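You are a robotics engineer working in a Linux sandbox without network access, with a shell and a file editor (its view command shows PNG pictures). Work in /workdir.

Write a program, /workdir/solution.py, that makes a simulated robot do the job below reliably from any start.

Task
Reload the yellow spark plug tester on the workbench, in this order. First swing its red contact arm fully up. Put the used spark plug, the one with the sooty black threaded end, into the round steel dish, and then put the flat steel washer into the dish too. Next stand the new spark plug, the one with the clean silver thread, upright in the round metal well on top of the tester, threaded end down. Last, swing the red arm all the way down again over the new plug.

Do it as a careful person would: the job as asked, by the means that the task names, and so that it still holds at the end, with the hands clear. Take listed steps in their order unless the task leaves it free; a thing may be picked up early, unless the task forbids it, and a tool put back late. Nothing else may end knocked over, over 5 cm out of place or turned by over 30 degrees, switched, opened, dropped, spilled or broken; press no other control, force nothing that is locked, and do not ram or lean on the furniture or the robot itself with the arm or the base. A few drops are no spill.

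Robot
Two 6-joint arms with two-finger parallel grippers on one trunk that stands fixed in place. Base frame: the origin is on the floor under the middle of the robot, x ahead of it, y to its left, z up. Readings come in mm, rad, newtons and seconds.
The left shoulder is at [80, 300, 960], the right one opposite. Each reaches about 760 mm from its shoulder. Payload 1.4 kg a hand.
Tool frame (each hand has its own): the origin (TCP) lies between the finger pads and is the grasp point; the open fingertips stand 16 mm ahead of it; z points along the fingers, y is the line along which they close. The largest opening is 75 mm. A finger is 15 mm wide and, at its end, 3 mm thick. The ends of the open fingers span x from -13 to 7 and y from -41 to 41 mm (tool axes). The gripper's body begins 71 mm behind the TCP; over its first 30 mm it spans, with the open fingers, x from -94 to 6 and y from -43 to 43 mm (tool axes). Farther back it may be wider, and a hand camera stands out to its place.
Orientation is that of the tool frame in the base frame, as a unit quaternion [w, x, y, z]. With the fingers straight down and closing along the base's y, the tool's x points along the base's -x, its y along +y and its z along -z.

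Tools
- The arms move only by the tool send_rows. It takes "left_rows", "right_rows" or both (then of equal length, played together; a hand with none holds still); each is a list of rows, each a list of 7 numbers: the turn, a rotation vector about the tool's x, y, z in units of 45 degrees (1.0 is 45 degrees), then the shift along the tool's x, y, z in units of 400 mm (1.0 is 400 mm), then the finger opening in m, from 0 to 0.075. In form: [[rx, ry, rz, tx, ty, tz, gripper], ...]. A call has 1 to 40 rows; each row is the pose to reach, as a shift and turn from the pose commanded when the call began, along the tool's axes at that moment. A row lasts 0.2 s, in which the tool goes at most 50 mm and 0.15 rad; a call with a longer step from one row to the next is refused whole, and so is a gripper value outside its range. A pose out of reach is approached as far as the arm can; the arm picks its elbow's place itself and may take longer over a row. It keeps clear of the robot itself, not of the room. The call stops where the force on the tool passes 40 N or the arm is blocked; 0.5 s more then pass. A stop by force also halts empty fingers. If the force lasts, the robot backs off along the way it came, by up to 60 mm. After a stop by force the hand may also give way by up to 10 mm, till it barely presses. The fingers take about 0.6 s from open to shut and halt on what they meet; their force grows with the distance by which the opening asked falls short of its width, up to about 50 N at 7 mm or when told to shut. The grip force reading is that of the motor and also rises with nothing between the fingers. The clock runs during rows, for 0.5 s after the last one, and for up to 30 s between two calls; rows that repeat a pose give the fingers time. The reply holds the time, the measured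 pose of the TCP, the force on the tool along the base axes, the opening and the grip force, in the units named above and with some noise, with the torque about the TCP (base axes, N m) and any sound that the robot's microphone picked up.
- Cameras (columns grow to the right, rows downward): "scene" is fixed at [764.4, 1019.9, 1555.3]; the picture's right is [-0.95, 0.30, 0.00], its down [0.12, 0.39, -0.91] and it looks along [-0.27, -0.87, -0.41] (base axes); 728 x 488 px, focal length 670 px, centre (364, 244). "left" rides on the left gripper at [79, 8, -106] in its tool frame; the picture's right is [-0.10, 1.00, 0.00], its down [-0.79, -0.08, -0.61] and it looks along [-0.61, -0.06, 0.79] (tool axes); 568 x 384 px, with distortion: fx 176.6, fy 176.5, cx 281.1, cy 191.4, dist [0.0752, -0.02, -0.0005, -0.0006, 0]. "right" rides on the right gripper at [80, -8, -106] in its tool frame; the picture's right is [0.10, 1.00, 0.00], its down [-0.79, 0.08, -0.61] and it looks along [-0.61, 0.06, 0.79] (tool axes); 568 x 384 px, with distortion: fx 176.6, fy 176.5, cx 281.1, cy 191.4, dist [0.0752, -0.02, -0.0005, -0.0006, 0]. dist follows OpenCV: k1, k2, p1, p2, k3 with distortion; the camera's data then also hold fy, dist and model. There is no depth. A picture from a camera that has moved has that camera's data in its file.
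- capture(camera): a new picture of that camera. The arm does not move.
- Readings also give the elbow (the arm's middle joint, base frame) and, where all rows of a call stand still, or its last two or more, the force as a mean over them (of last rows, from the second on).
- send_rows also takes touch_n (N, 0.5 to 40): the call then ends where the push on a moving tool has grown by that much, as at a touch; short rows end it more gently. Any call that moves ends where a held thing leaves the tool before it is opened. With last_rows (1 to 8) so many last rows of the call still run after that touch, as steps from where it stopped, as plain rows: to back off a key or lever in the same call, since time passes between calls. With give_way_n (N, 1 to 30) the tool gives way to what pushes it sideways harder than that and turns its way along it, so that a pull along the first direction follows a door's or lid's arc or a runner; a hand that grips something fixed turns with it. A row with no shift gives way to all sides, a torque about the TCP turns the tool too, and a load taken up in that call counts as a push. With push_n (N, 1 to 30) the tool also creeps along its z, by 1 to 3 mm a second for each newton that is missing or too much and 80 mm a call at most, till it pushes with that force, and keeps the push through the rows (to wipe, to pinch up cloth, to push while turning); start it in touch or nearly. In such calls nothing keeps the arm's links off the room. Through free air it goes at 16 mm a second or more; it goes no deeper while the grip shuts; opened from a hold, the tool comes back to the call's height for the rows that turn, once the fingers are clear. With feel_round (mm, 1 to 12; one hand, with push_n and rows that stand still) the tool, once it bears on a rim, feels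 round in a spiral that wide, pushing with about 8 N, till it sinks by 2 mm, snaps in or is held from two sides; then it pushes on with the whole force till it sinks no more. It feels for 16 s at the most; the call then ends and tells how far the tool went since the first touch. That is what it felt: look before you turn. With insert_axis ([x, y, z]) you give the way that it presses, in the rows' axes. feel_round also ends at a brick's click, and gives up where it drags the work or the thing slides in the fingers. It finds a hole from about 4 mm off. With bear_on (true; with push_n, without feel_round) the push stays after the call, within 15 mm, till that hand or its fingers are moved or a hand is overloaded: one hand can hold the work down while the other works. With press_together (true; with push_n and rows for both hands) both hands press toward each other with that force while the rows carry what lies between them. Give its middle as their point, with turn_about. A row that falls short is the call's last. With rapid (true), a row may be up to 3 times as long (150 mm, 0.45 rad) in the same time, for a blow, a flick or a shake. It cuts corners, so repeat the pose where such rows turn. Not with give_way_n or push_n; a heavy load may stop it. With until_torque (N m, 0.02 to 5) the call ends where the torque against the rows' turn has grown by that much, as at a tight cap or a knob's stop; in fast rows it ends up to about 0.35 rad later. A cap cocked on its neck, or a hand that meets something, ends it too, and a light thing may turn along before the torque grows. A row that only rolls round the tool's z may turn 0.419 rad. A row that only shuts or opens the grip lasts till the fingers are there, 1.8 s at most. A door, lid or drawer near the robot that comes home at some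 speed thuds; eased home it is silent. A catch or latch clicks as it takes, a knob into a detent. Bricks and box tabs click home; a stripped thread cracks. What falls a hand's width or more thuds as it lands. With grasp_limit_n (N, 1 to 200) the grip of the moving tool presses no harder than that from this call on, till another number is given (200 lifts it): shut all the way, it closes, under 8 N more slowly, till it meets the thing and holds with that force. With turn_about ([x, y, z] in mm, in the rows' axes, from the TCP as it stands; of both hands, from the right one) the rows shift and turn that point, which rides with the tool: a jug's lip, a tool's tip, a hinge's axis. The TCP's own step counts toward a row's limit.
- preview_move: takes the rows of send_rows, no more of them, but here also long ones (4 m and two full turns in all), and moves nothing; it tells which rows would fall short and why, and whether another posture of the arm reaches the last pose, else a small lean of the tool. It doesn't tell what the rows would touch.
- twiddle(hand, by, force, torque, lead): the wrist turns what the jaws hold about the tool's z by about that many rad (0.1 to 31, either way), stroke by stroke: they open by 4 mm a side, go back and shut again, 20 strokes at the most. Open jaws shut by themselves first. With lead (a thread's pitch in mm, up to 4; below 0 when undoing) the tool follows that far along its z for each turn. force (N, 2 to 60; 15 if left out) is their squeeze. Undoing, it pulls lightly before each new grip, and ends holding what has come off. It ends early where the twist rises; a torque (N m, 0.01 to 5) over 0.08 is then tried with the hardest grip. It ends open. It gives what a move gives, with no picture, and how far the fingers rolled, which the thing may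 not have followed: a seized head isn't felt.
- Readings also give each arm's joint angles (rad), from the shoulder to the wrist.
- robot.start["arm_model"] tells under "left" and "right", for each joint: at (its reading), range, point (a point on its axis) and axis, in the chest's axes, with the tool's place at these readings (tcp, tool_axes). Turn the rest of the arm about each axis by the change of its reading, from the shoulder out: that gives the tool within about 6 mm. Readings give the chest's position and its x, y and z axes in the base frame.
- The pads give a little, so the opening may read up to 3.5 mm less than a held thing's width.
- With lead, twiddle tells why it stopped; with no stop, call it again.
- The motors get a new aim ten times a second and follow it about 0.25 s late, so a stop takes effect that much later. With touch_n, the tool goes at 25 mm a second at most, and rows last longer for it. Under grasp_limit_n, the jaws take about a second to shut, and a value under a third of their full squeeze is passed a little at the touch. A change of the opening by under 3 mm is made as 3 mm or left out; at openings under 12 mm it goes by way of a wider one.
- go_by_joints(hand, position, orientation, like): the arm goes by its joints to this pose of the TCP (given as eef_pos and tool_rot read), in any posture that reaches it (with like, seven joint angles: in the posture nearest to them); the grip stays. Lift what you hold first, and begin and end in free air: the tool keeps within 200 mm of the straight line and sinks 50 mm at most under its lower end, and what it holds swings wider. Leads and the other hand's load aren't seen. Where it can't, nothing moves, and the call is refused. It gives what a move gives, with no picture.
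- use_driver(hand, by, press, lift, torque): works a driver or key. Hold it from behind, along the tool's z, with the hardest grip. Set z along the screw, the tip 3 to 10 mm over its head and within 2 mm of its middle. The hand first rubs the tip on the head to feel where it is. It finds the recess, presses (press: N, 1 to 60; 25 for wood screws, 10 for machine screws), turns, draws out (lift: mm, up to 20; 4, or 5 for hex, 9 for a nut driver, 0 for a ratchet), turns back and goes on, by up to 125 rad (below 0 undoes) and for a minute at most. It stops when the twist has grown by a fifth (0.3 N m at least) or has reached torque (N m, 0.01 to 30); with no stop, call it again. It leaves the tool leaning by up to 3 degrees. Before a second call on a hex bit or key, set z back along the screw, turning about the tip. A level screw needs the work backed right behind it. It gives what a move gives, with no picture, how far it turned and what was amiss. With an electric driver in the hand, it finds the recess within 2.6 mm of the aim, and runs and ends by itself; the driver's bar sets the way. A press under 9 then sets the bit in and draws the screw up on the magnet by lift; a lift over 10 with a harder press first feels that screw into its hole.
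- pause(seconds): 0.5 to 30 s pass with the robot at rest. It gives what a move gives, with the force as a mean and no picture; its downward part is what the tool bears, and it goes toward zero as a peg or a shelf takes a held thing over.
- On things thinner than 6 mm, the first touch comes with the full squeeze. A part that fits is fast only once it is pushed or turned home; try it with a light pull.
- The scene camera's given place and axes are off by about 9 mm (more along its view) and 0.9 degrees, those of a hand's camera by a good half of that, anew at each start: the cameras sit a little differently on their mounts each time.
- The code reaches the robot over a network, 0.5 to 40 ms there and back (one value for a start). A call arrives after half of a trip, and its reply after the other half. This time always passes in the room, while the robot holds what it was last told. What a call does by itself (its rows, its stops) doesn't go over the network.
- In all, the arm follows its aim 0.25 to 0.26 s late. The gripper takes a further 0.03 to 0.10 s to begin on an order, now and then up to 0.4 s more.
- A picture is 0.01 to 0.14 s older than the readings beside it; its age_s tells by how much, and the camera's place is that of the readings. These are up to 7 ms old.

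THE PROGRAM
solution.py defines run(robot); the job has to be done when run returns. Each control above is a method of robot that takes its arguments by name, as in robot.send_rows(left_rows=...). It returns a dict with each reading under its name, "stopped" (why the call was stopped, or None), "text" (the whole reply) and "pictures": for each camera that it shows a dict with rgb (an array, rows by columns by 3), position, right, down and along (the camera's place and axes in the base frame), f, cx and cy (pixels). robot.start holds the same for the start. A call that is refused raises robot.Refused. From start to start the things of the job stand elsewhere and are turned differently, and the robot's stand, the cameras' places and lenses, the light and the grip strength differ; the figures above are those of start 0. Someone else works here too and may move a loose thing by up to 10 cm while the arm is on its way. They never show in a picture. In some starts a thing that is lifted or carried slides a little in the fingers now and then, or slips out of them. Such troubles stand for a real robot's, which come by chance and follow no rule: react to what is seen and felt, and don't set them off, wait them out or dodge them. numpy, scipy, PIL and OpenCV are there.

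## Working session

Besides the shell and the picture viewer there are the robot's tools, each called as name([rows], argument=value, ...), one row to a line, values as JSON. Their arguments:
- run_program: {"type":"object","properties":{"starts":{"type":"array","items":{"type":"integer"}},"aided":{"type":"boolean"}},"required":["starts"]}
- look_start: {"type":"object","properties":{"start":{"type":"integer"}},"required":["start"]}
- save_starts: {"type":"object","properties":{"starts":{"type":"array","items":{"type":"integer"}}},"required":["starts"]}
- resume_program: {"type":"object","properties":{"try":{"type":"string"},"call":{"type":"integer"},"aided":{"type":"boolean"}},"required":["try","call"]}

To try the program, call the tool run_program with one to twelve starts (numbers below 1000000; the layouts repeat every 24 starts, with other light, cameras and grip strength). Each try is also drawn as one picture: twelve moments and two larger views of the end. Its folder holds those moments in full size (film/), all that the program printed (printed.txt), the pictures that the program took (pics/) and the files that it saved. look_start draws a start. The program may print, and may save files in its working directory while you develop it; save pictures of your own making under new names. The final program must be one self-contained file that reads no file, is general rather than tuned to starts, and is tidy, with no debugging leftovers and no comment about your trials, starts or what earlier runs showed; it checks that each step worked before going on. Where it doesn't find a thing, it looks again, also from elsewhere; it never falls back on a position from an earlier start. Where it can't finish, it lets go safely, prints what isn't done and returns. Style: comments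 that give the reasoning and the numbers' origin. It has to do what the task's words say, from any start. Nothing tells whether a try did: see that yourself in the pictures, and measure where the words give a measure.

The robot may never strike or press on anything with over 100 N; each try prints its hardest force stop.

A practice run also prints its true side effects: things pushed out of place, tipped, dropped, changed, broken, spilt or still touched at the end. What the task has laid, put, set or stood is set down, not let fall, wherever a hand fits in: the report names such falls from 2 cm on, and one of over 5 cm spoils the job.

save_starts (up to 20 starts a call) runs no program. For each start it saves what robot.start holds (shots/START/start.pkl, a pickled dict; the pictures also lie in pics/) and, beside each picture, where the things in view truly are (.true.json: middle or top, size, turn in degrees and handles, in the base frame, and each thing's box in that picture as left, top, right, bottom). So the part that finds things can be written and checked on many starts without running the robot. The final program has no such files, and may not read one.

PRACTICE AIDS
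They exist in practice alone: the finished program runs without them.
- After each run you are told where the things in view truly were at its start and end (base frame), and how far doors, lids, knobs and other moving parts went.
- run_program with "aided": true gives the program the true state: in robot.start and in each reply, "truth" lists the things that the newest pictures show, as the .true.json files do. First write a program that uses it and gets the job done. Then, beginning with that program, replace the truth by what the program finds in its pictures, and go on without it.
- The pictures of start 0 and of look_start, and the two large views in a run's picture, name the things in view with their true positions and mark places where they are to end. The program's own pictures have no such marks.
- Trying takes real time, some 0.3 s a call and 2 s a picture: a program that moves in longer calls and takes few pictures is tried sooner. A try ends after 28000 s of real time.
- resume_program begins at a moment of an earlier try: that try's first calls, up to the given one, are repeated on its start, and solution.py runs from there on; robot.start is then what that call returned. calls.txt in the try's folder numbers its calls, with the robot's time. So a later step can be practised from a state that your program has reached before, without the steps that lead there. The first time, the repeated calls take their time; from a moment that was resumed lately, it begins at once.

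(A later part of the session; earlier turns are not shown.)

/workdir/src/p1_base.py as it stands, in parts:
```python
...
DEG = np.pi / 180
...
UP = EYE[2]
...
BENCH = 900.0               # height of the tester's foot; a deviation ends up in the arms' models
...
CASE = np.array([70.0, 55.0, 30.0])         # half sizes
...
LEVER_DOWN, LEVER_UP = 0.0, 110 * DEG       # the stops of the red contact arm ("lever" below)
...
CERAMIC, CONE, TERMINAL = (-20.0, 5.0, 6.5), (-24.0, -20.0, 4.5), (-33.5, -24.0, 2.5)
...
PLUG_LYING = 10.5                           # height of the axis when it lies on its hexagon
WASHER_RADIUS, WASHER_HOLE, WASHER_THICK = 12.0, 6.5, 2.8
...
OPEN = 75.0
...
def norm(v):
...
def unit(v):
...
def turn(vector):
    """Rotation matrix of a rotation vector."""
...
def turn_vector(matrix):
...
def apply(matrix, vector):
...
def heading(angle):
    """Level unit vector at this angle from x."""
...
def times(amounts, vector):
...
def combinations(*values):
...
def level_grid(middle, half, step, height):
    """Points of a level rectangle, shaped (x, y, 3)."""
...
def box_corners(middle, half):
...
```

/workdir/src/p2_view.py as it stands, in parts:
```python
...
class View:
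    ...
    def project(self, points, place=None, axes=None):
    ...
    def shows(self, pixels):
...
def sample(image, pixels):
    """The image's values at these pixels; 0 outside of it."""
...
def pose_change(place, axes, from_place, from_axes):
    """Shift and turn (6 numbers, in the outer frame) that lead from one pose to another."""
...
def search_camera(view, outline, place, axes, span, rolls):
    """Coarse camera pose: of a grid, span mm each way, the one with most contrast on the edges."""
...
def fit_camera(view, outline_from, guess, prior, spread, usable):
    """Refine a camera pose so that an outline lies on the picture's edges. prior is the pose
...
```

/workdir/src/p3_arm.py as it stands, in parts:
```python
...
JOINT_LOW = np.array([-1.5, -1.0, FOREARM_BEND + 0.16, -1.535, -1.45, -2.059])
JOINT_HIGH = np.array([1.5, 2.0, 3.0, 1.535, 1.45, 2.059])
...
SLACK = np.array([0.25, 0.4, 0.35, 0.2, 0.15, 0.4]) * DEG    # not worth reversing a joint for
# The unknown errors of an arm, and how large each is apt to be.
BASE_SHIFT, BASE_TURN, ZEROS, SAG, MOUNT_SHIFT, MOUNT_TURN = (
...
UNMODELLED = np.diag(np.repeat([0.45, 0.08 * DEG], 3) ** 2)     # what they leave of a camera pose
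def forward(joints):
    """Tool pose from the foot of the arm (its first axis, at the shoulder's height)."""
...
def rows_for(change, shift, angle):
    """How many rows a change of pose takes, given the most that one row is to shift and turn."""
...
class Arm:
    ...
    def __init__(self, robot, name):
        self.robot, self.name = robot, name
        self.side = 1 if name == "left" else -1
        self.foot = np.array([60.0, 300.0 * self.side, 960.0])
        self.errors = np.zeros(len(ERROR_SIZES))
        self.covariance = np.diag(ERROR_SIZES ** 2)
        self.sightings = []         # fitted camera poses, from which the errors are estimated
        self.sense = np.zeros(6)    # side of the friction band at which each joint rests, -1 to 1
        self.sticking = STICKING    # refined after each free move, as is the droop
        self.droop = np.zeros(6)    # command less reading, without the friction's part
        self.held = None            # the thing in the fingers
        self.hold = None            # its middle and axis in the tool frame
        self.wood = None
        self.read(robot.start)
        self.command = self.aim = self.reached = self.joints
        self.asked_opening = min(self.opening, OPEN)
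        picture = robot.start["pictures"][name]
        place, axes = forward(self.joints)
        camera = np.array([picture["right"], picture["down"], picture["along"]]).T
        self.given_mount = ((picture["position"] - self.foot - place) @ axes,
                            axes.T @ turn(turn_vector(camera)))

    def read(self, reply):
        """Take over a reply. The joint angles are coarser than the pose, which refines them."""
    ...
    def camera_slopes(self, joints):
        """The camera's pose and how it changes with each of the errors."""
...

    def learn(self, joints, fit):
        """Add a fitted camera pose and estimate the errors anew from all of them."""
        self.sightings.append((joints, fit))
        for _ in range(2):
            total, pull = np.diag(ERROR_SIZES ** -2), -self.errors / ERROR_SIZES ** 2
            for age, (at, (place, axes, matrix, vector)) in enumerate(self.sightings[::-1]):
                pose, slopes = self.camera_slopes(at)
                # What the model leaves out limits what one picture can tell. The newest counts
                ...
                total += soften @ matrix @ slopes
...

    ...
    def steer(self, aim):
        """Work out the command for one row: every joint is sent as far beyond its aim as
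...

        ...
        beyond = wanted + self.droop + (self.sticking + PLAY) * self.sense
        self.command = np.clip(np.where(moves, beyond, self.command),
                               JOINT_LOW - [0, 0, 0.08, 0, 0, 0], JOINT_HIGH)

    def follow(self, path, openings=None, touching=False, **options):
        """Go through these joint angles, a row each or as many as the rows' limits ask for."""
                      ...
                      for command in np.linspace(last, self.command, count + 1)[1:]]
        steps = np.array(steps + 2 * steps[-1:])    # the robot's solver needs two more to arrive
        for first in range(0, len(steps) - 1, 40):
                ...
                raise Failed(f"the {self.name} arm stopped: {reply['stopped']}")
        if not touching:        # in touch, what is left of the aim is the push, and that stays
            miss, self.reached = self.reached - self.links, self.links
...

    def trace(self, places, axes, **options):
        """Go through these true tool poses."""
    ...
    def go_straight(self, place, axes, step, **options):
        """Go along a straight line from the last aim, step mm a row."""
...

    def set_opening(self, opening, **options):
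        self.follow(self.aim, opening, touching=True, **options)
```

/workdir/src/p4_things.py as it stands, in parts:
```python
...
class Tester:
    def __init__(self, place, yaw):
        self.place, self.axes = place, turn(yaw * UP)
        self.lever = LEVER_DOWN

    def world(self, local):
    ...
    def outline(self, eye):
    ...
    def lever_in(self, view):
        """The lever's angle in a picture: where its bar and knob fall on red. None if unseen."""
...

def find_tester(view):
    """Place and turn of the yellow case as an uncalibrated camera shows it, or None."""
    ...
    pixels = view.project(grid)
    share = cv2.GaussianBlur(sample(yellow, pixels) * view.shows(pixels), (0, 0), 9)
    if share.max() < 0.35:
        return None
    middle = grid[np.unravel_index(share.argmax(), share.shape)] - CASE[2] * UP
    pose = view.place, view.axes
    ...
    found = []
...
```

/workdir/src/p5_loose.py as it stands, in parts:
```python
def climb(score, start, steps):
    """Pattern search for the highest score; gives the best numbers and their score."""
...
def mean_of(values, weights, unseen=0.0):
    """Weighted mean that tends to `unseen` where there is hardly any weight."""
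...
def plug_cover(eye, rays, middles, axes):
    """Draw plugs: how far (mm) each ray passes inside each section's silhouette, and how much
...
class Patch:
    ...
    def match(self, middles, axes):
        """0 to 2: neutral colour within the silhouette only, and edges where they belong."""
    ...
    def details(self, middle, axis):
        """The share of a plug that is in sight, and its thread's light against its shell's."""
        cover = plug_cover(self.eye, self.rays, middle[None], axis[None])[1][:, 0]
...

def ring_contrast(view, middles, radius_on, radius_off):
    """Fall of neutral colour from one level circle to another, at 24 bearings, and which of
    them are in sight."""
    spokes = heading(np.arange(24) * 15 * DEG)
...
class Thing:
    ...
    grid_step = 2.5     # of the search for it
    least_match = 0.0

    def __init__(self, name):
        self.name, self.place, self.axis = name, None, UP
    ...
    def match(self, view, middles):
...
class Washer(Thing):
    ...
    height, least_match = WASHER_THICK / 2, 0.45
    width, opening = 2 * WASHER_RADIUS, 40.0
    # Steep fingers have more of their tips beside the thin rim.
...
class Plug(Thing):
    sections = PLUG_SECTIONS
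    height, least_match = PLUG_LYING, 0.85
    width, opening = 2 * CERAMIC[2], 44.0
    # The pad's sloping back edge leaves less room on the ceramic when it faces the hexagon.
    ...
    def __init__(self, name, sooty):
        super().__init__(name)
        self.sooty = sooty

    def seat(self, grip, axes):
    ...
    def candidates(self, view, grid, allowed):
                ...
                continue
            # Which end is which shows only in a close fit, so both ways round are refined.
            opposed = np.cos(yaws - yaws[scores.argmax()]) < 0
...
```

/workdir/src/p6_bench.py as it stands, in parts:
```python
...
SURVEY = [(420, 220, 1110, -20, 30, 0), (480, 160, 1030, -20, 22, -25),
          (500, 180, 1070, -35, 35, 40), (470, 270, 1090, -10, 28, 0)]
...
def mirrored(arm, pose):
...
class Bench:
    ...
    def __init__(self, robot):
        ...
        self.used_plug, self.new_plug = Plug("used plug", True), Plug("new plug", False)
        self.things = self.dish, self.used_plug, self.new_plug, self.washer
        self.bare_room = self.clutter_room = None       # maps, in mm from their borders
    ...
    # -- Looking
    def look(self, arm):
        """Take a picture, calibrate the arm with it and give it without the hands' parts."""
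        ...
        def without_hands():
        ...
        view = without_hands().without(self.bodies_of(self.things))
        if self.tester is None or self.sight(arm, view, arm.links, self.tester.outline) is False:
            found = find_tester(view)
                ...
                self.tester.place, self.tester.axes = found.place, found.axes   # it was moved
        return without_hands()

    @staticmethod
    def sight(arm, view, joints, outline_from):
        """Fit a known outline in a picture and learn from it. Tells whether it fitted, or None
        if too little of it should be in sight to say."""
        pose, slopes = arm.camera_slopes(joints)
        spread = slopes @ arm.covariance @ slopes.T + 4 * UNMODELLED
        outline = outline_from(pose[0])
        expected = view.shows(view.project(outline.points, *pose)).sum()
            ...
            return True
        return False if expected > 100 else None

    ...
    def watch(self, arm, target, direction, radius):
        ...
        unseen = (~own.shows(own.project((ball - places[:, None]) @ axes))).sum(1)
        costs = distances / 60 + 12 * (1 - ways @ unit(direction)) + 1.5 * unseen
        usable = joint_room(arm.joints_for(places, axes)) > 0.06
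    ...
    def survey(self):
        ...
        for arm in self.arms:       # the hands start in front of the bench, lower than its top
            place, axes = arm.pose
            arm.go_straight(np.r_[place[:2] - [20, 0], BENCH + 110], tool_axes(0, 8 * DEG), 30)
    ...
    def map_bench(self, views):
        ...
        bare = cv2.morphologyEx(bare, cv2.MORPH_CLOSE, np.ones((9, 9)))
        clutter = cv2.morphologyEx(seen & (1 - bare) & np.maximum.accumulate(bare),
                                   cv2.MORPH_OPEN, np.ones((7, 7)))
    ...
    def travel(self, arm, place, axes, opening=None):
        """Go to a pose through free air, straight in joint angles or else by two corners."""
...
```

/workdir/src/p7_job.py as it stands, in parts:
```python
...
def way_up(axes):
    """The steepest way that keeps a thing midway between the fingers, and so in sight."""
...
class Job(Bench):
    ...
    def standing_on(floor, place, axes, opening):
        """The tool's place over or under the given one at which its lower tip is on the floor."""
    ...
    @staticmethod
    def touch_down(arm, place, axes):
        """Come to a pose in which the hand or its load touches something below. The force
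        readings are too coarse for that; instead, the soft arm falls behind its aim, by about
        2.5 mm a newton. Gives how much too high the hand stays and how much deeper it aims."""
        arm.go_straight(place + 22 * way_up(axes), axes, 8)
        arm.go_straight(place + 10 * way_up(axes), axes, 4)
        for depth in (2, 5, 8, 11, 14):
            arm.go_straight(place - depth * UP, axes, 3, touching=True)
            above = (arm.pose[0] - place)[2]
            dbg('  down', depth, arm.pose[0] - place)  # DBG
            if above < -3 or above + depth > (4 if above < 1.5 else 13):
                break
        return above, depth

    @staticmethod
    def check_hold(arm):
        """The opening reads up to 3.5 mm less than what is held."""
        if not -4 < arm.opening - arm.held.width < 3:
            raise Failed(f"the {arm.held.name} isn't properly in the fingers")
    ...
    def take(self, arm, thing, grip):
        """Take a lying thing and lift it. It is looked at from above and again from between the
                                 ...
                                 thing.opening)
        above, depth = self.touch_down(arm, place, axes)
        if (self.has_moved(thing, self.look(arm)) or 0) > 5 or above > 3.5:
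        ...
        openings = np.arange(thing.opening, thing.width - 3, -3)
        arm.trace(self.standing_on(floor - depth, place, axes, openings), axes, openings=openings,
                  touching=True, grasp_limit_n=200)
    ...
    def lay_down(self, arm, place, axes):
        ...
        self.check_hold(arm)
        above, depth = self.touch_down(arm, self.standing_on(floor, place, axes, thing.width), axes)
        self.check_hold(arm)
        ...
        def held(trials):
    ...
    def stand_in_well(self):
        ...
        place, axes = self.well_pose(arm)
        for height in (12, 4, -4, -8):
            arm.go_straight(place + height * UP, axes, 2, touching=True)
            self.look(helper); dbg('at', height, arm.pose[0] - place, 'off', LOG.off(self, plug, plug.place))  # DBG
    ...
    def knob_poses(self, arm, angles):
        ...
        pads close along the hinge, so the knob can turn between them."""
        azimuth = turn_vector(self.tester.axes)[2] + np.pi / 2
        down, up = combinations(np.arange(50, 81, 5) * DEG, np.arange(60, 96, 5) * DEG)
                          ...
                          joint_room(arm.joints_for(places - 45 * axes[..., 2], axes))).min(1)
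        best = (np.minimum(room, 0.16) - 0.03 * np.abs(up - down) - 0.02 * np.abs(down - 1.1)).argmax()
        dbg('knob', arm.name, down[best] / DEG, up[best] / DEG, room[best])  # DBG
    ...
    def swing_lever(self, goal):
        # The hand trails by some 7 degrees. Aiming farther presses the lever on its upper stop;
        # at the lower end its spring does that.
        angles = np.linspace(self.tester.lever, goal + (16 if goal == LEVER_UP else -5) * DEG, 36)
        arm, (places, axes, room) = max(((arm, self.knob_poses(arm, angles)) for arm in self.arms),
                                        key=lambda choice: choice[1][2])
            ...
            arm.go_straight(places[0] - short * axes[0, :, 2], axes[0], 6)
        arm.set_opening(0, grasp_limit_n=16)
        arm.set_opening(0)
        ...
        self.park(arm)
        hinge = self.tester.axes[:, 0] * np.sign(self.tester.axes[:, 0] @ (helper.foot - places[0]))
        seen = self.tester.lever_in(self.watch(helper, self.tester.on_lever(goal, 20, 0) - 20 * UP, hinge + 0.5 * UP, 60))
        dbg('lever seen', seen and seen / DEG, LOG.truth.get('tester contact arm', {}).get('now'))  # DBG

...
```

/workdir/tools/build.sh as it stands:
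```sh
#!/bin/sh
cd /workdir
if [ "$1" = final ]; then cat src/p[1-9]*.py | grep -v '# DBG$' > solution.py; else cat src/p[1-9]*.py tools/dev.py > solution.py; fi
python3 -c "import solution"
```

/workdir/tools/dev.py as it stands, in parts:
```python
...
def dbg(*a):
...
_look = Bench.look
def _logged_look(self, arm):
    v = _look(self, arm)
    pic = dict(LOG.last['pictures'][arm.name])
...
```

```bash
cd /workdir && cat > tools/ed.py <<'EOF'
import glob
class F:
    def __init__(s,n): s.fn=glob.glob(f'/workdir/src/p{n}*.py')[0]; s.s=open(s.fn).read()
    def rep(s,a,b):
        assert s.s.count(a)==1,(s.s.count(a),a); s.s=s.s.replace(a,b); open(s.fn,'w').write(s.s); return s
    def span(s,a,b,new):
        i=s.s.index(a); j=len(s.s) if b is None else s.s.index(b,i+1); s.s=s.s[:i]+new+s.s[j:]; open(s.fn,'w').write(s.s); return s
EOF
python3 - <<'EOF'
exec(open('/workdir/tools/ed.py').read())
f=F(3)
f.rep("# The unknown errors of an arm","STIFFNESS = np.array([80, 80, 80, 10, 10, 10]) * 1000.0      # N mm per rad, from their give\n# The unknown errors of an arm")
f.span("    def follow(self","        steps = np.array(steps + 2",'''    def follow(self, path, openings=None, push=None, **options):
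        """Go through these joint angles, a row each or as many as the rows' limits ask for.
        With push (N, 0 too) the hand is taken to be in touch, and presses down that hard."""
        path = np.atleast_2d(path)
        openings = np.broadcast_to(self.asked_opening if openings is None else openings, len(path))
        force = (self.held.weight if self.held else 0) - (push or 0)
        steps = [np.r_[self.sent, 0]]
        for aim, self.asked_opening in zip(path, np.clip(openings, 0, OPEN)):
            self.steer(aim)
            # Merely aiming lower would bend the soft wrist and slide the fingertips forward;
            # so each joint gets just its share of the force.
            levers = (forward(aim + 1e-3 * np.eye(6))[0] - forward(aim)[0])[:, 2] / 1e-3
            last, self.sent = self.sent, np.clip(self.command + force * levers / STIFFNESS,
                                                 JOINT_LOW - [0, 0, 0.08, 0, 0, 0], JOINT_HIGH)
            count = rows_for(pose_change(*forward(self.sent), *forward(last)), 45, 0.135)
            steps += [np.r_[command, self.asked_opening]
                      for command in np.linspace(last, self.sent, count + 1)[1:]]
''')
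f.rep('''        self.command = np.clip(np.where(moves, beyond, self.command),
                               JOINT_LOW - [0, 0, 0.08, 0, 0, 0], JOINT_HIGH)''','''        self.command = np.where(moves, beyond, self.command)''')
f.s=f.s.replace("self.command = self.aim = self.reached = self.joints","self.aim = self.reached = self.command = self.sent = self.joints")
f.rep("        if not touching:        # in touch, what is left of the aim is the push, and that stays","        if push is None:")
f.rep('''    def set_opening(self, opening, **options):
        self.follow(self.aim, opening, touching=True, **options)''','''    def set_opening(self, opening, push=0, **options):
        self.follow(self.aim, opening, push, **options)''')

f=F(4)
f.span("def find_tester",None,'''def find_tester(view, spread, known):
    """The tester as a picture shows it, or None. spread is the covariance of the camera's pose;
    known is the tester as it stood before, if at all."""
    yellow = ((view.grey < -0.3) & (view.red < 0.3) & (view.light > -1.4)).astype(np.float32)
    grid = level_grid((650, 0), (250, 500), 5, BENCH + CASE[2])
    pixels = view.project(grid)
    share = cv2.GaussianBlur(sample(yellow, pixels) * view.shows(pixels), (0, 0), 9)
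    if share.max() < 0.35:
        return None
    pose = view.place, view.axes

    def fitted(place, yaw):
        # Fitting moves the camera; turning the tester is the same as circling round it.
        circling = np.r_[np.cross(UP, view.place - place), UP] * 10 * DEG
        loose = spread + np.diag([400, 400, 0, 0, 0, 0]) + np.outer(circling, circling)
        tester = Tester(place, yaw)
        guess = search_camera(view, tester.outline(view.place), *pose, 30, [0])
        fit, count, share = fit_camera(view, tester.outline, guess, pose, loose, view.shows)
        back = view.axes @ fit[1].T
        place = view.place + back @ (place - fit[0])
        return count, share, Tester(np.r_[place[:2], BENCH], yaw + turn_vector(back)[2])

    if known:
        count, share, tester = max((fitted(known.place, known.yaw + extra * DEG)
                                    for extra in (0, -8, 8)), key=lambda fit: fit[0])
        if count > 45 and share > 0.5:
            return tester
    middle = grid[np.unravel_index(share.argmax(), share.shape)] - CASE[2] * UP
    count, _, tester = max((fitted(middle, yaw) for yaw in np.arange(0, 360, 15) * DEG),
                           key=lambda fit: fit[0])
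    return tester if count > 65 else None   # a wrong turn lacks the display's and post's points


''')
f.s=f.s.replace("    share = cv2.GaussianBlur(sample(yellow","    blob = cv2.GaussianBlur(sample(yellow").replace("share.max() < 0.35","blob.max() < 0.35").replace("share.argmax(), share.shape","blob.argmax(), blob.shape")
f.rep("        self.place, self.axes = place, turn(yaw * UP)","        self.place, self.yaw, self.axes = place, yaw, turn(yaw * UP)")

f=F(5)
f.rep("    least_match = 0.0\n","    least_match = 0.0\n    weight = 0.0\n")
f.rep("    height, least_match = PLUG_LYING, 0.85","    height, least_match, weight = PLUG_LYING, 0.85, 0.45")
f.span("            # Which end is which",None,'''            # Which end is which, and where it ends, shows only once the axis fits closely.
            best, _ = climb(lambda t: patch.match(*pose(t)), trials[scores.argmax()], [3, 3, 0.12])
            slides, flips = combinations(np.arange(-24, 25, 2), [0, np.pi])
            trials = best + times(slides, heading(best[2])) + times(flips, UP)
            best, score = climb(lambda t: patch.match(*pose(t)),
                                trials[patch.match(*pose(trials)).argmax()], [1.5, 1.5, 0.06])
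            shown, light = patch.details(*pose(best))
            soot = light[2] - light[5]
            if score > 0.7: dbg('  plug?', score, pose(best)[0], best[2] / DEG, 'shown', shown, 'ceramic', light[2], 'soot', soot)  # DBG
            if shown[5] > 0.6:
                is_this = (soot > 0.8) == self.sooty
            else:       # with its thread hidden, a plug is known only by its place
                is_this = False
            if self.known and norm(pose(best)[0] - self.place) < 25:
                is_this = True
            if is_this and shown[2:4].min() > 0.5 and light[2] > -0.6:
                yield score, *pose(best)


''')
f.span('        """The share of a plug that is in sight','\n\ndef ring_contrast','''        """For each section of a plug, the share that is in sight and its light."""
        cover = plug_cover(self.eye, self.rays, middle[None], axis[None])[1][:, 0]
        return mean_of(self.shown, cover), mean_of(self.light, cover ** 4 * self.shown)
''')

f=F(6)
f.rep("    def look(self, arm):","    def look(self, arm, touched=False):")
f.span("        if self.tester is None or self.sight(","        return without_hands()",'''        if touched or not self.tester:
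            self.locate_tester(arm, view)
        if self.tester and self.sight(arm, view, arm.links, self.tester.outline) is False:
            self.locate_tester(arm, view)
''')
f.rep('''    @staticmethod
    def sight(''','''    def locate_tester(self, arm, view):
        """Find the tester for the first time, or with a calibrated arm after it may have slid."""
        old = self.tester
        if old and sum(at is not None for at, _ in arm.sightings) < 3:
            return
        new = find_tester(view, arm.camera_spread(arm.links)[1], old)
        corners = box_corners(0, CASE)
        dbg('find_tester', new and new.place, new and new.yaw / DEG, new and old and norm(new.world(corners) - old.world(corners)).max())  # DBG
        if new and (not old or norm(new.world(corners) - old.world(corners)).max() > 2):
            new.lever = old.lever if old else LEVER_DOWN
            self.tester = new

    @staticmethod
    def sight(''')
f.rep('''        pose, slopes = arm.camera_slopes(joints)
        spread = slopes @ arm.covariance @ slopes.T + 4 * UNMODELLED
''','''        pose, spread = arm.camera_spread(joints)
''')
f.rep("return False if expected > 100 else None","return False if expected > 75 else None")
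f.rep("costs = distances / 60 + 12 * (1 - ways @ unit(direction)) + 1.5 * unseen","off_centre = 1 + (apply(axes, mount[1][:, 2]) * ways).sum(1)\n        costs = distances / 60 + 12 * (1 - ways @ unit(direction)) + 1.5 * unseen + 4 * off_centre")
F(3).rep("    def learn(self",'''    def camera_spread(self, joints):
        """The camera's pose and its covariance."""
        pose, slopes = self.camera_slopes(joints)
        return pose, slopes @ self.covariance @ slopes.T + 4 * UNMODELLED

    def learn(self''')

f=F(7)
f.span("    def touch_down(","    @staticmethod\n    def check_hold",'''    def touch_down(arm, place, axes):
        """Come to a pose in which the hand or its load bears on something below. The force
        readings are too coarse to tell that; instead, a growing push no longer lowers the soft
        arm. Gives how much too high the hand stays, and the push."""
        arm.go_straight(place + 20 * way_up(axes), axes, 8)
        arm.go_straight(place + 9 * way_up(axes), axes, 4)
        arm.go_straight(place, axes, 3, push=0)
        for push in (0.7, 1.4, 2.2, 3.0):
            before = (arm.pose[0] - place)[2]
            arm.follow(arm.aim, push=push)
            above = (arm.pose[0] - place)[2]
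            dbg('  down', push, before, arm.pose[0] - place)  # DBG
            if above < -3 or (above < 2 and before - above < 0.7 and push > 1):
                break
        return above, push

''')
f.rep('''        """The opening reads up to 3.5 mm less than what is held."""
        if not -4 <''','''        """The opening reads some mm less than what is held, most so at the fingertips."""
        if not -6 <''')
f.rep("        above, depth = self.touch_down(arm, place, axes)","        above, push = self.touch_down(arm, place, axes)")
f.span("        arm.trace(self.standing_on(floor - depth","        place, axes = arm.pose",'''        arm.trace(self.standing_on(floor, place, axes, openings), axes, openings=openings,
                  push=push, grasp_limit_n=thing.squeeze)
        arm.set_opening(0, push)
''')
f.rep("above, depth = self.touch_down(arm, self.st","above, _ = self.touch_down(arm, self.st")
f.s=f.s.replace("touching=True","push=0")
f.rep('''        for height in (12, 4, -4, -8):
            arm.go_straight(place + height * UP, axes, 2, push=0)''','''        for height, push in ((12, 0), (0, 0), (0, 1), (0, 2)):
            arm.go_straight(place + height * UP, axes, 2, push=push)''')
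f.rep("azimuth = turn_vector(self.tester.axes)[2] + np.pi / 2","azimuth = self.tester.yaw + np.pi / 2")
f.rep("(np.minimum(room, 0.16) - 0.03 * np.abs(up - down) - 0.02 * np.abs(down - 1.1))","(np.minimum(room, 0.09) - 0.03 * np.abs(up - down) - 0.06 * np.abs(down - 1.1))")
f.span("        # The hand trails by some","        arm, (places",'''        # The arm is stiff along its reach and would shove the tester if it went past the upper
        # stop. Downwards it is soft, and pressing on makes the lever's catch take.
        angles = np.linspace(self.tester.lever, goal - (1 if goal == LEVER_UP else 10) * DEG, 36)
''')
f.rep("grasp_limit_n=16","grasp_limit_n=10")
f.span("        hinge = self.tester.axes","        dbg('lever seen'",'''        self.travel(helper, *mirrored(helper, SURVEY[0]))
        view = self.look(helper, touched=True)
        seen = self.tester.lever_in(view)
''')
f=F(5)
f.rep("width, opening = 2 * WASHER_RADIUS, 40.0","width, opening, squeeze = 2 * WASHER_RADIUS, 40.0, 20")
f.rep("width, opening = 2 * CERAMIC[2], 44.0","width, opening, squeeze = 2 * CERAMIC[2], 44.0, 40")
EOF
tools/build.sh; python3 -c "
import cv2; cv2.imwrite('view/a.png',cv2.resize(cv2.imread('runs/010_start3/map.png'),None,fx=3,fy=3,interpolation=0))"
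```

```text
(no output)
```

View /workdir/view/a.png

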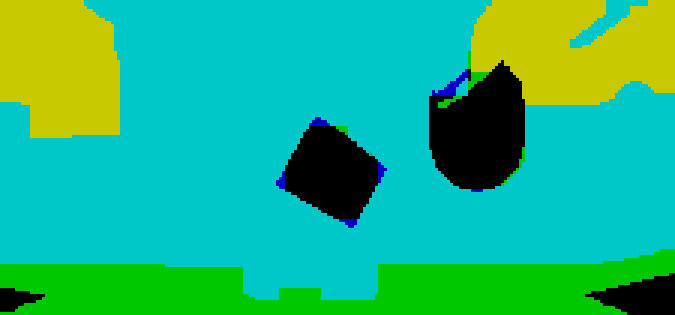

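run_program(starts=[3], aided=true)

```text
start 3: the program crashed; ended at 82 s after 31 calls; force stops 0; side effects: none; picture: runs/011_start3/film.png
truly, at the start (base frame, mm): tester contact arm middle [571.0, -15.0, 1035.0], turned to -4.0 degrees (shut 0.0, open 110.0); sooty spark plug middle [571.0, 40.0, 970.0], turned -180.0 degrees; parts dish middle [630.0, -223.0, 921.0], turned 17.0 degrees; washer middle [479.0, -187.0, 901.0], turned -176.0 degrees; new spark plug middle [596.0, 200.0, 910.0], turned 90.0 degrees; tester well top [571.0, -15.0, 959.0], turned 150.0 degrees; cleaner start key middle [634.0, 395.0, 944.0], slid to -0.0 (shut 0.0, open 2.0); test key middle [598.0, 50.0, 960.0], slid to -0.0 (shut 0.0, open 2.0); spark plug tester middle [580.0, 20.0, 968.0], turned -120.0 degrees; ultrasonic cleaner middle [723.0, 450.0, 975.0], turned -90.0 degrees; right workbench drawer middle [647.0, -29.0, 778.0], slid to 0.0 (shut 0.0, open 415.0); bench grinder wheels middle [760.0, -360.0, 1025.0], turned to 0.0 degrees (shut 0.0, open 180.0); cleaner lid middle [719.0, 450.0, 1054.0], turned to -0.0 degrees (shut 0.0, open 105.0); sanding block middle [540.0, 670.0, 915.0], turned -100.0 degrees
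truly, at the end (base frame, mm): tester contact arm middle [616.0, -41.0, 1067.0], turned to 110.0 degrees (shut 0.0, open 110.0); sooty spark plug middle [571.0, 40.0, 970.0], turned -180.0 degrees; parts dish middle [630.0, -223.0, 921.0], turned 17.0 degrees; washer middle [479.0, -187.0, 901.0], turned -176.0 degrees; new spark plug middle [596.0, 200.0, 910.0], turned 90.0 degrees; tester well top [572.0, -16.0, 959.0], turned 150.0 degrees; spark plug tester middle [580.0, 20.0, 968.0], turned -120.0 degrees; cleaner start key middle [634.0, 395.0, 944.0], slid to -0.0 (shut 0.0, open 2.0); test key middle [598.0, 50.0, 960.0], slid to -0.0 (shut 0.0, open 2.0); bench grinder switch middle [685.0, -360.0, 928.0], turned to -7.0 degrees (shut -7.0, open 7.0); bench grinder wheels middle [760.0, -360.0, 1025.0], turned to 0.0 degrees (shut 0.0, open 180.0); cleaner lid middle [719.0, 450.0, 1054.0], turned to -0.0 degrees (shut 0.0, open 105.0); sanding block middle [540.0, 670.0, 915.0], turned -100.0 degrees; ultrasonic cleaner middle [723.0, 450.0, 975.0], turned -90.0 degrees; right workbench drawer middle [647.0, -29.0, 778.0], slid to 0.0 (shut 0.0, open 415.0)
truly, parts that move: tester contact arm turns from 0 (shut) to 110 (open) degrees: -4 at the start, -4 to 110 on the way, 110 at the end; cleaner start key slides from 0 (shut) to 2 (open) mm: -0 at the start, -0 to -0 on the way, -0 at the end; test key slides from 0 (shut) to 2 (open) mm: -0 at the start, -0 to -0 on the way, -0 at the end; right workbench drawer slides from 0 (shut) to 415 (open) mm: 0 at the start, 0 to 0 on the way, 0 at the end; bench grinder wheels turns from 0 (shut) to 180 (open) degrees: 0 at the start, 0 to 0 on the way, 0 at the end; cleaner lid turns from 0 (shut) to 105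 (open) degrees: -0 at the start, -0 to -0 on the way, -0 at the end; bench grinder switch turns from -7 (shut) to 7 (open) degrees: -7 at the start, -7 to -7 on the way, -7 at the end
Traceback (most recent call last):
  File "solution.py", line 1657, in run
    try: _run(LOG)
         ~~~~^^^^^
  File "solution.py", line 1601, in run
    job.swing_lever(LEVER_UP)
    ~~~~~~~~~~~~~~~^^^^^^^^^^
  File "solution.py", line 1593, in swing_lever
    view = self.look(helper, touched=True)
TypeError: _logged_look() got an unexpected keyword argument 'touched'
```

```bash
cd /workdir && grep -v "sight\|plug?\|travel" runs/011_start3/dbg.txt | cut -c1-150
```

```text
[4] find_tester [587.6 11. 900. ] 240.01 None
[20] lever [-0.5 -0.6 -0.8 -1.1 -3.1 -3.2 -3.7 -3.7]
[20]   spot dish 0.84 [ 638.1 -232.8 941. ] off [ 0.4 -0.8 20. ] (tilt 0)
[20]   spot used plug 0.00 None off 
[20]   spot new plug 1.14 [601.4 192.5 910.5] off [-2.1  1.5  0.5] (tilt 90)
[20]   spot washer 0.98 [ 485.8 -196. 901.4] off [-0.8 -0.   0.4] (tilt 0)
[20] knob left 65.00 75.00 0.14
[20] knob right 80.00 85.00 0.09
[26] knob grip 13.70 [0.5 1. 1.4]
[27] swung 13.70 [-0.2 1.1 1.8]
[31] cpu 15.78
```

```bash
cd /workdir && grep "plug?" runs/011_start3/dbg.txt | grep 970 | sort -u | cut -c1-120 | tail -8; python3 - <<'EOF'
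exec(open('/workdir/tools/ed.py').read())
s=open('tools/dev.py').read().replace("def _logged_look(self, arm):\n    v = _look(self, arm)","def _logged_look(self, arm, **kw):\n    v = _look(self, arm, **kw)"); open('tools/dev.py','w').write(s)
f=F(5)
f.span("            if shown[5] > 0.6:","            if is_this and",'''            if self.known and norm(pose(best)[0] - self.place) < 25:
                is_this = True
            elif shown[5] > 0.6:
                is_this = (soot > 0.8) == self.sooty
            else:
                is_this = self.twin.known
''')
f.rep("        self.sooty = sooty\n","        self.sooty, self.twin = sooty, None\n")
f=F(6)
f.rep("        self.things = self.dish, self.used_plug, self.new_plug, self.washer","        self.used_plug.twin, self.new_plug.twin = self.new_plug, self.used_plug\n        self.things = self.dish, self.new_plug, self.used_plug, self.washer")
f.rep("        clutter = cv2.morphologyEx(","        bare[:int(np.median(bare.argmax(0)))] = 0   # the edge is straight; a drawer is wood too\n        clutter = cv2.morphologyEx(")
EOF
tools/build.sh
```

```text
[20]   plug? 0.95 [587.9 9.8 970.5] 296.99 shown [0.9 0.9 0.7 0. 0. 0. ] ceramic -0.37 soot -0.37
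[20]   plug? 1.05 [577.4 30.9 970.5] 267.73 shown [0.9 0.9 1. 0.9 0.1 0. ] ceramic 0.04 soot 0.04
[20]   plug? 1.07 [579.6 28.4 970.5] 268.59 shown [0.9 0.9 1. 0.9 0.1 0. ] ceramic 0.12 soot 0.12
[20]   plug? 1.14 [580.1 30.1 970.5] 264.96 shown [0.9 0.9 1. 1. 0.5 0. ] ceramic 0.12 soot 0.12
[20]   plug? 1.14 [580.6 29.2 970.5] 267.73 shown [0.9 0.9 1. 1. 0.6 0. ] ceramic 0.12 soot 0.12
[20]   plug? 1.15 [578. 19.9 970.5] 265.16 shown [0.9 0.9 0.8 0.2 0. 0. ] ceramic 0.06 soot 0.06
[20]   plug? 1.21 [580.4 31. 970.5] 267.73 shown [0.4 0.9 1. 1. 1. 0.1] ceramic 0.05 soot 0.50
[20]   plug? 1.21 [580.8 30. 970.5] 268.59 shown [0.4 0.9 1. 1. 0.9 0.1] ceramic 0.05 soot 0.46
```

run_program(starts=[3], aided=true)

```text
start 3: the program ran to its end; ended at 101 s after 41 calls; force stops 0; side effects: spare plug is still touched; picture: runs/012_start3/film.png
truly, at the start (base frame, mm): tester contact arm middle [571.0, -15.0, 1035.0], turned to -4.0 degrees (shut 0.0, open 110.0); sooty spark plug middle [571.0, 40.0, 970.0], turned -180.0 degrees; parts dish middle [630.0, -223.0, 921.0], turned 17.0 degrees; washer middle [479.0, -187.0, 901.0], turned -176.0 degrees; new spark plug middle [596.0, 200.0, 910.0], turned 90.0 degrees; tester well top [571.0, -15.0, 959.0], turned 150.0 degrees; cleaner start key middle [634.0, 395.0, 944.0], slid to -0.0 (shut 0.0, open 2.0); test key middle [598.0, 50.0, 960.0], slid to -0.0 (shut 0.0, open 2.0); spark plug tester middle [580.0, 20.0, 968.0], turned -120.0 degrees; ultrasonic cleaner middle [723.0, 450.0, 975.0], turned -90.0 degrees; right workbench drawer middle [647.0, -29.0, 778.0], slid to 0.0 (shut 0.0, open 415.0); bench grinder wheels middle [760.0, -360.0, 1025.0], turned to 0.0 degrees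 (shut 0.0, open 180.0); cleaner lid middle [719.0, 450.0, 1054.0], turned to -0.0 degrees (shut 0.0, open 105.0); sanding block middle [540.0, 670.0, 915.0], turned -100.0 degrees
truly, at the end (base frame, mm): tester contact arm middle [616.0, -41.0, 1067.0], turned to 110.0 degrees (shut 0.0, open 110.0); sooty spark plug middle [578.0, 41.0, 971.0], turned 174.0 degrees; parts dish middle [630.0, -223.0, 921.0], turned 17.0 degrees; washer middle [479.0, -187.0, 901.0], turned -176.0 degrees; new spark plug middle [596.0, 200.0, 910.0], turned 90.0 degrees; tester well top [571.0, -15.0, 959.0], turned 150.0 degrees; test key middle [598.0, 50.0, 960.0], slid to -0.0 (shut 0.0, open 2.0); spark plug tester middle [580.0, 20.0, 968.0], turned -120.0 degrees; oil measuring cup middle [800.0, 80.0, 943.0], turned 180.0 degrees; spark plug tester cord middle [862.0, -39.0, 927.0]; gearbox oil bottle middle [920.0, 180.0, 1011.0], turned -90.0 degrees; lid middle [920.0, 180.0, 1115.0], turned -90.0 degrees; cleaner lid middle [719.0, 450.0, 1054.0], turned to -0.0 degrees (shut 0.0, open 105.0); bench grinder switch middle [685.0, -360.0, 928.0], turned to -7.0 degrees (shut -7.0, open 7.0); ultrasonic cleaner middle [723.0, 450.0, 975.0], turned -90.0 degrees
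truly, parts that move: tester contact arm turns from 0 (shut) to 110 (open) degrees: -4 at the start, -4 to 110 on the way, 110 at the end; cleaner start key slides from 0 (shut) to 2 (open) mm: -0 at the start, -0 to -0 on the way, -0 at the end; test key slides from 0 (shut) to 2 (open) mm: -0 at the start, -0 to -0 on the way, -0 at the end; right workbench drawer slides from 0 (shut) to 415 (open) mm: 0 at the start, 0 to 0 on the way, 0 at the end; bench grinder wheels turns from 0 (shut) to 180 (open) degrees: 0 at the start, 0 to 0 on the way, 0 at the end; cleaner lid turns from 0 (shut) to 105 (open) degrees: -0 at the start, -0 to -0 on the way, -0 at the end; bench grinder switch turns from -7 (shut) to 7 (open) degrees: -7 at the start, -7 to -7 on the way, -7 at the end
```

```bash
cd /workdir && grep -v "sight\|plug?\|travel" runs/012_start3/dbg.txt | cut -c1-150 | tail -n +11
```

```text
[27] swung 13.70 [0.3 0.1 3.5]
[32] find_tester [587.7 11.6 900. ] 240.48 1.46
[32] lever seen None 110.00
[32] plan used plug first 1.01 last 0.25 direct 4.25 relayed 11.17
[32] take used plug right grip 25.00 1.00
[32] pose right cost 2.26 [573.6 34.8 979.5] z [ 5.7 3.9 -7.2] lean -37.50 room 0.15
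[34]   spot used plug 1.04 [579.2 30.6 970.5] off [ 0.2 -0.   0.5] (tilt 90)
[38]   down 0.70 1.16 [ 0.7 1.7 -0. ]
[39]   down 1.40 -0.02 [ 0.6 1.9 -0.2]
[40]   spot used plug 0.00 None off 
[40]   spot used plug 0.61 [456.4 25.1 910.5] off [-122.6   -5.5  -59.5] (tilt 90)
[41] STOPPED stopped in row 14 (right hand): the held thing left the tool; the commanded pose is now the measured one
[41] FAILED the right arm stopped: stopped in row 14 (right hand): the held thing left the tool; the commanded pose is now the measured one
[41] cpu 20.01
```

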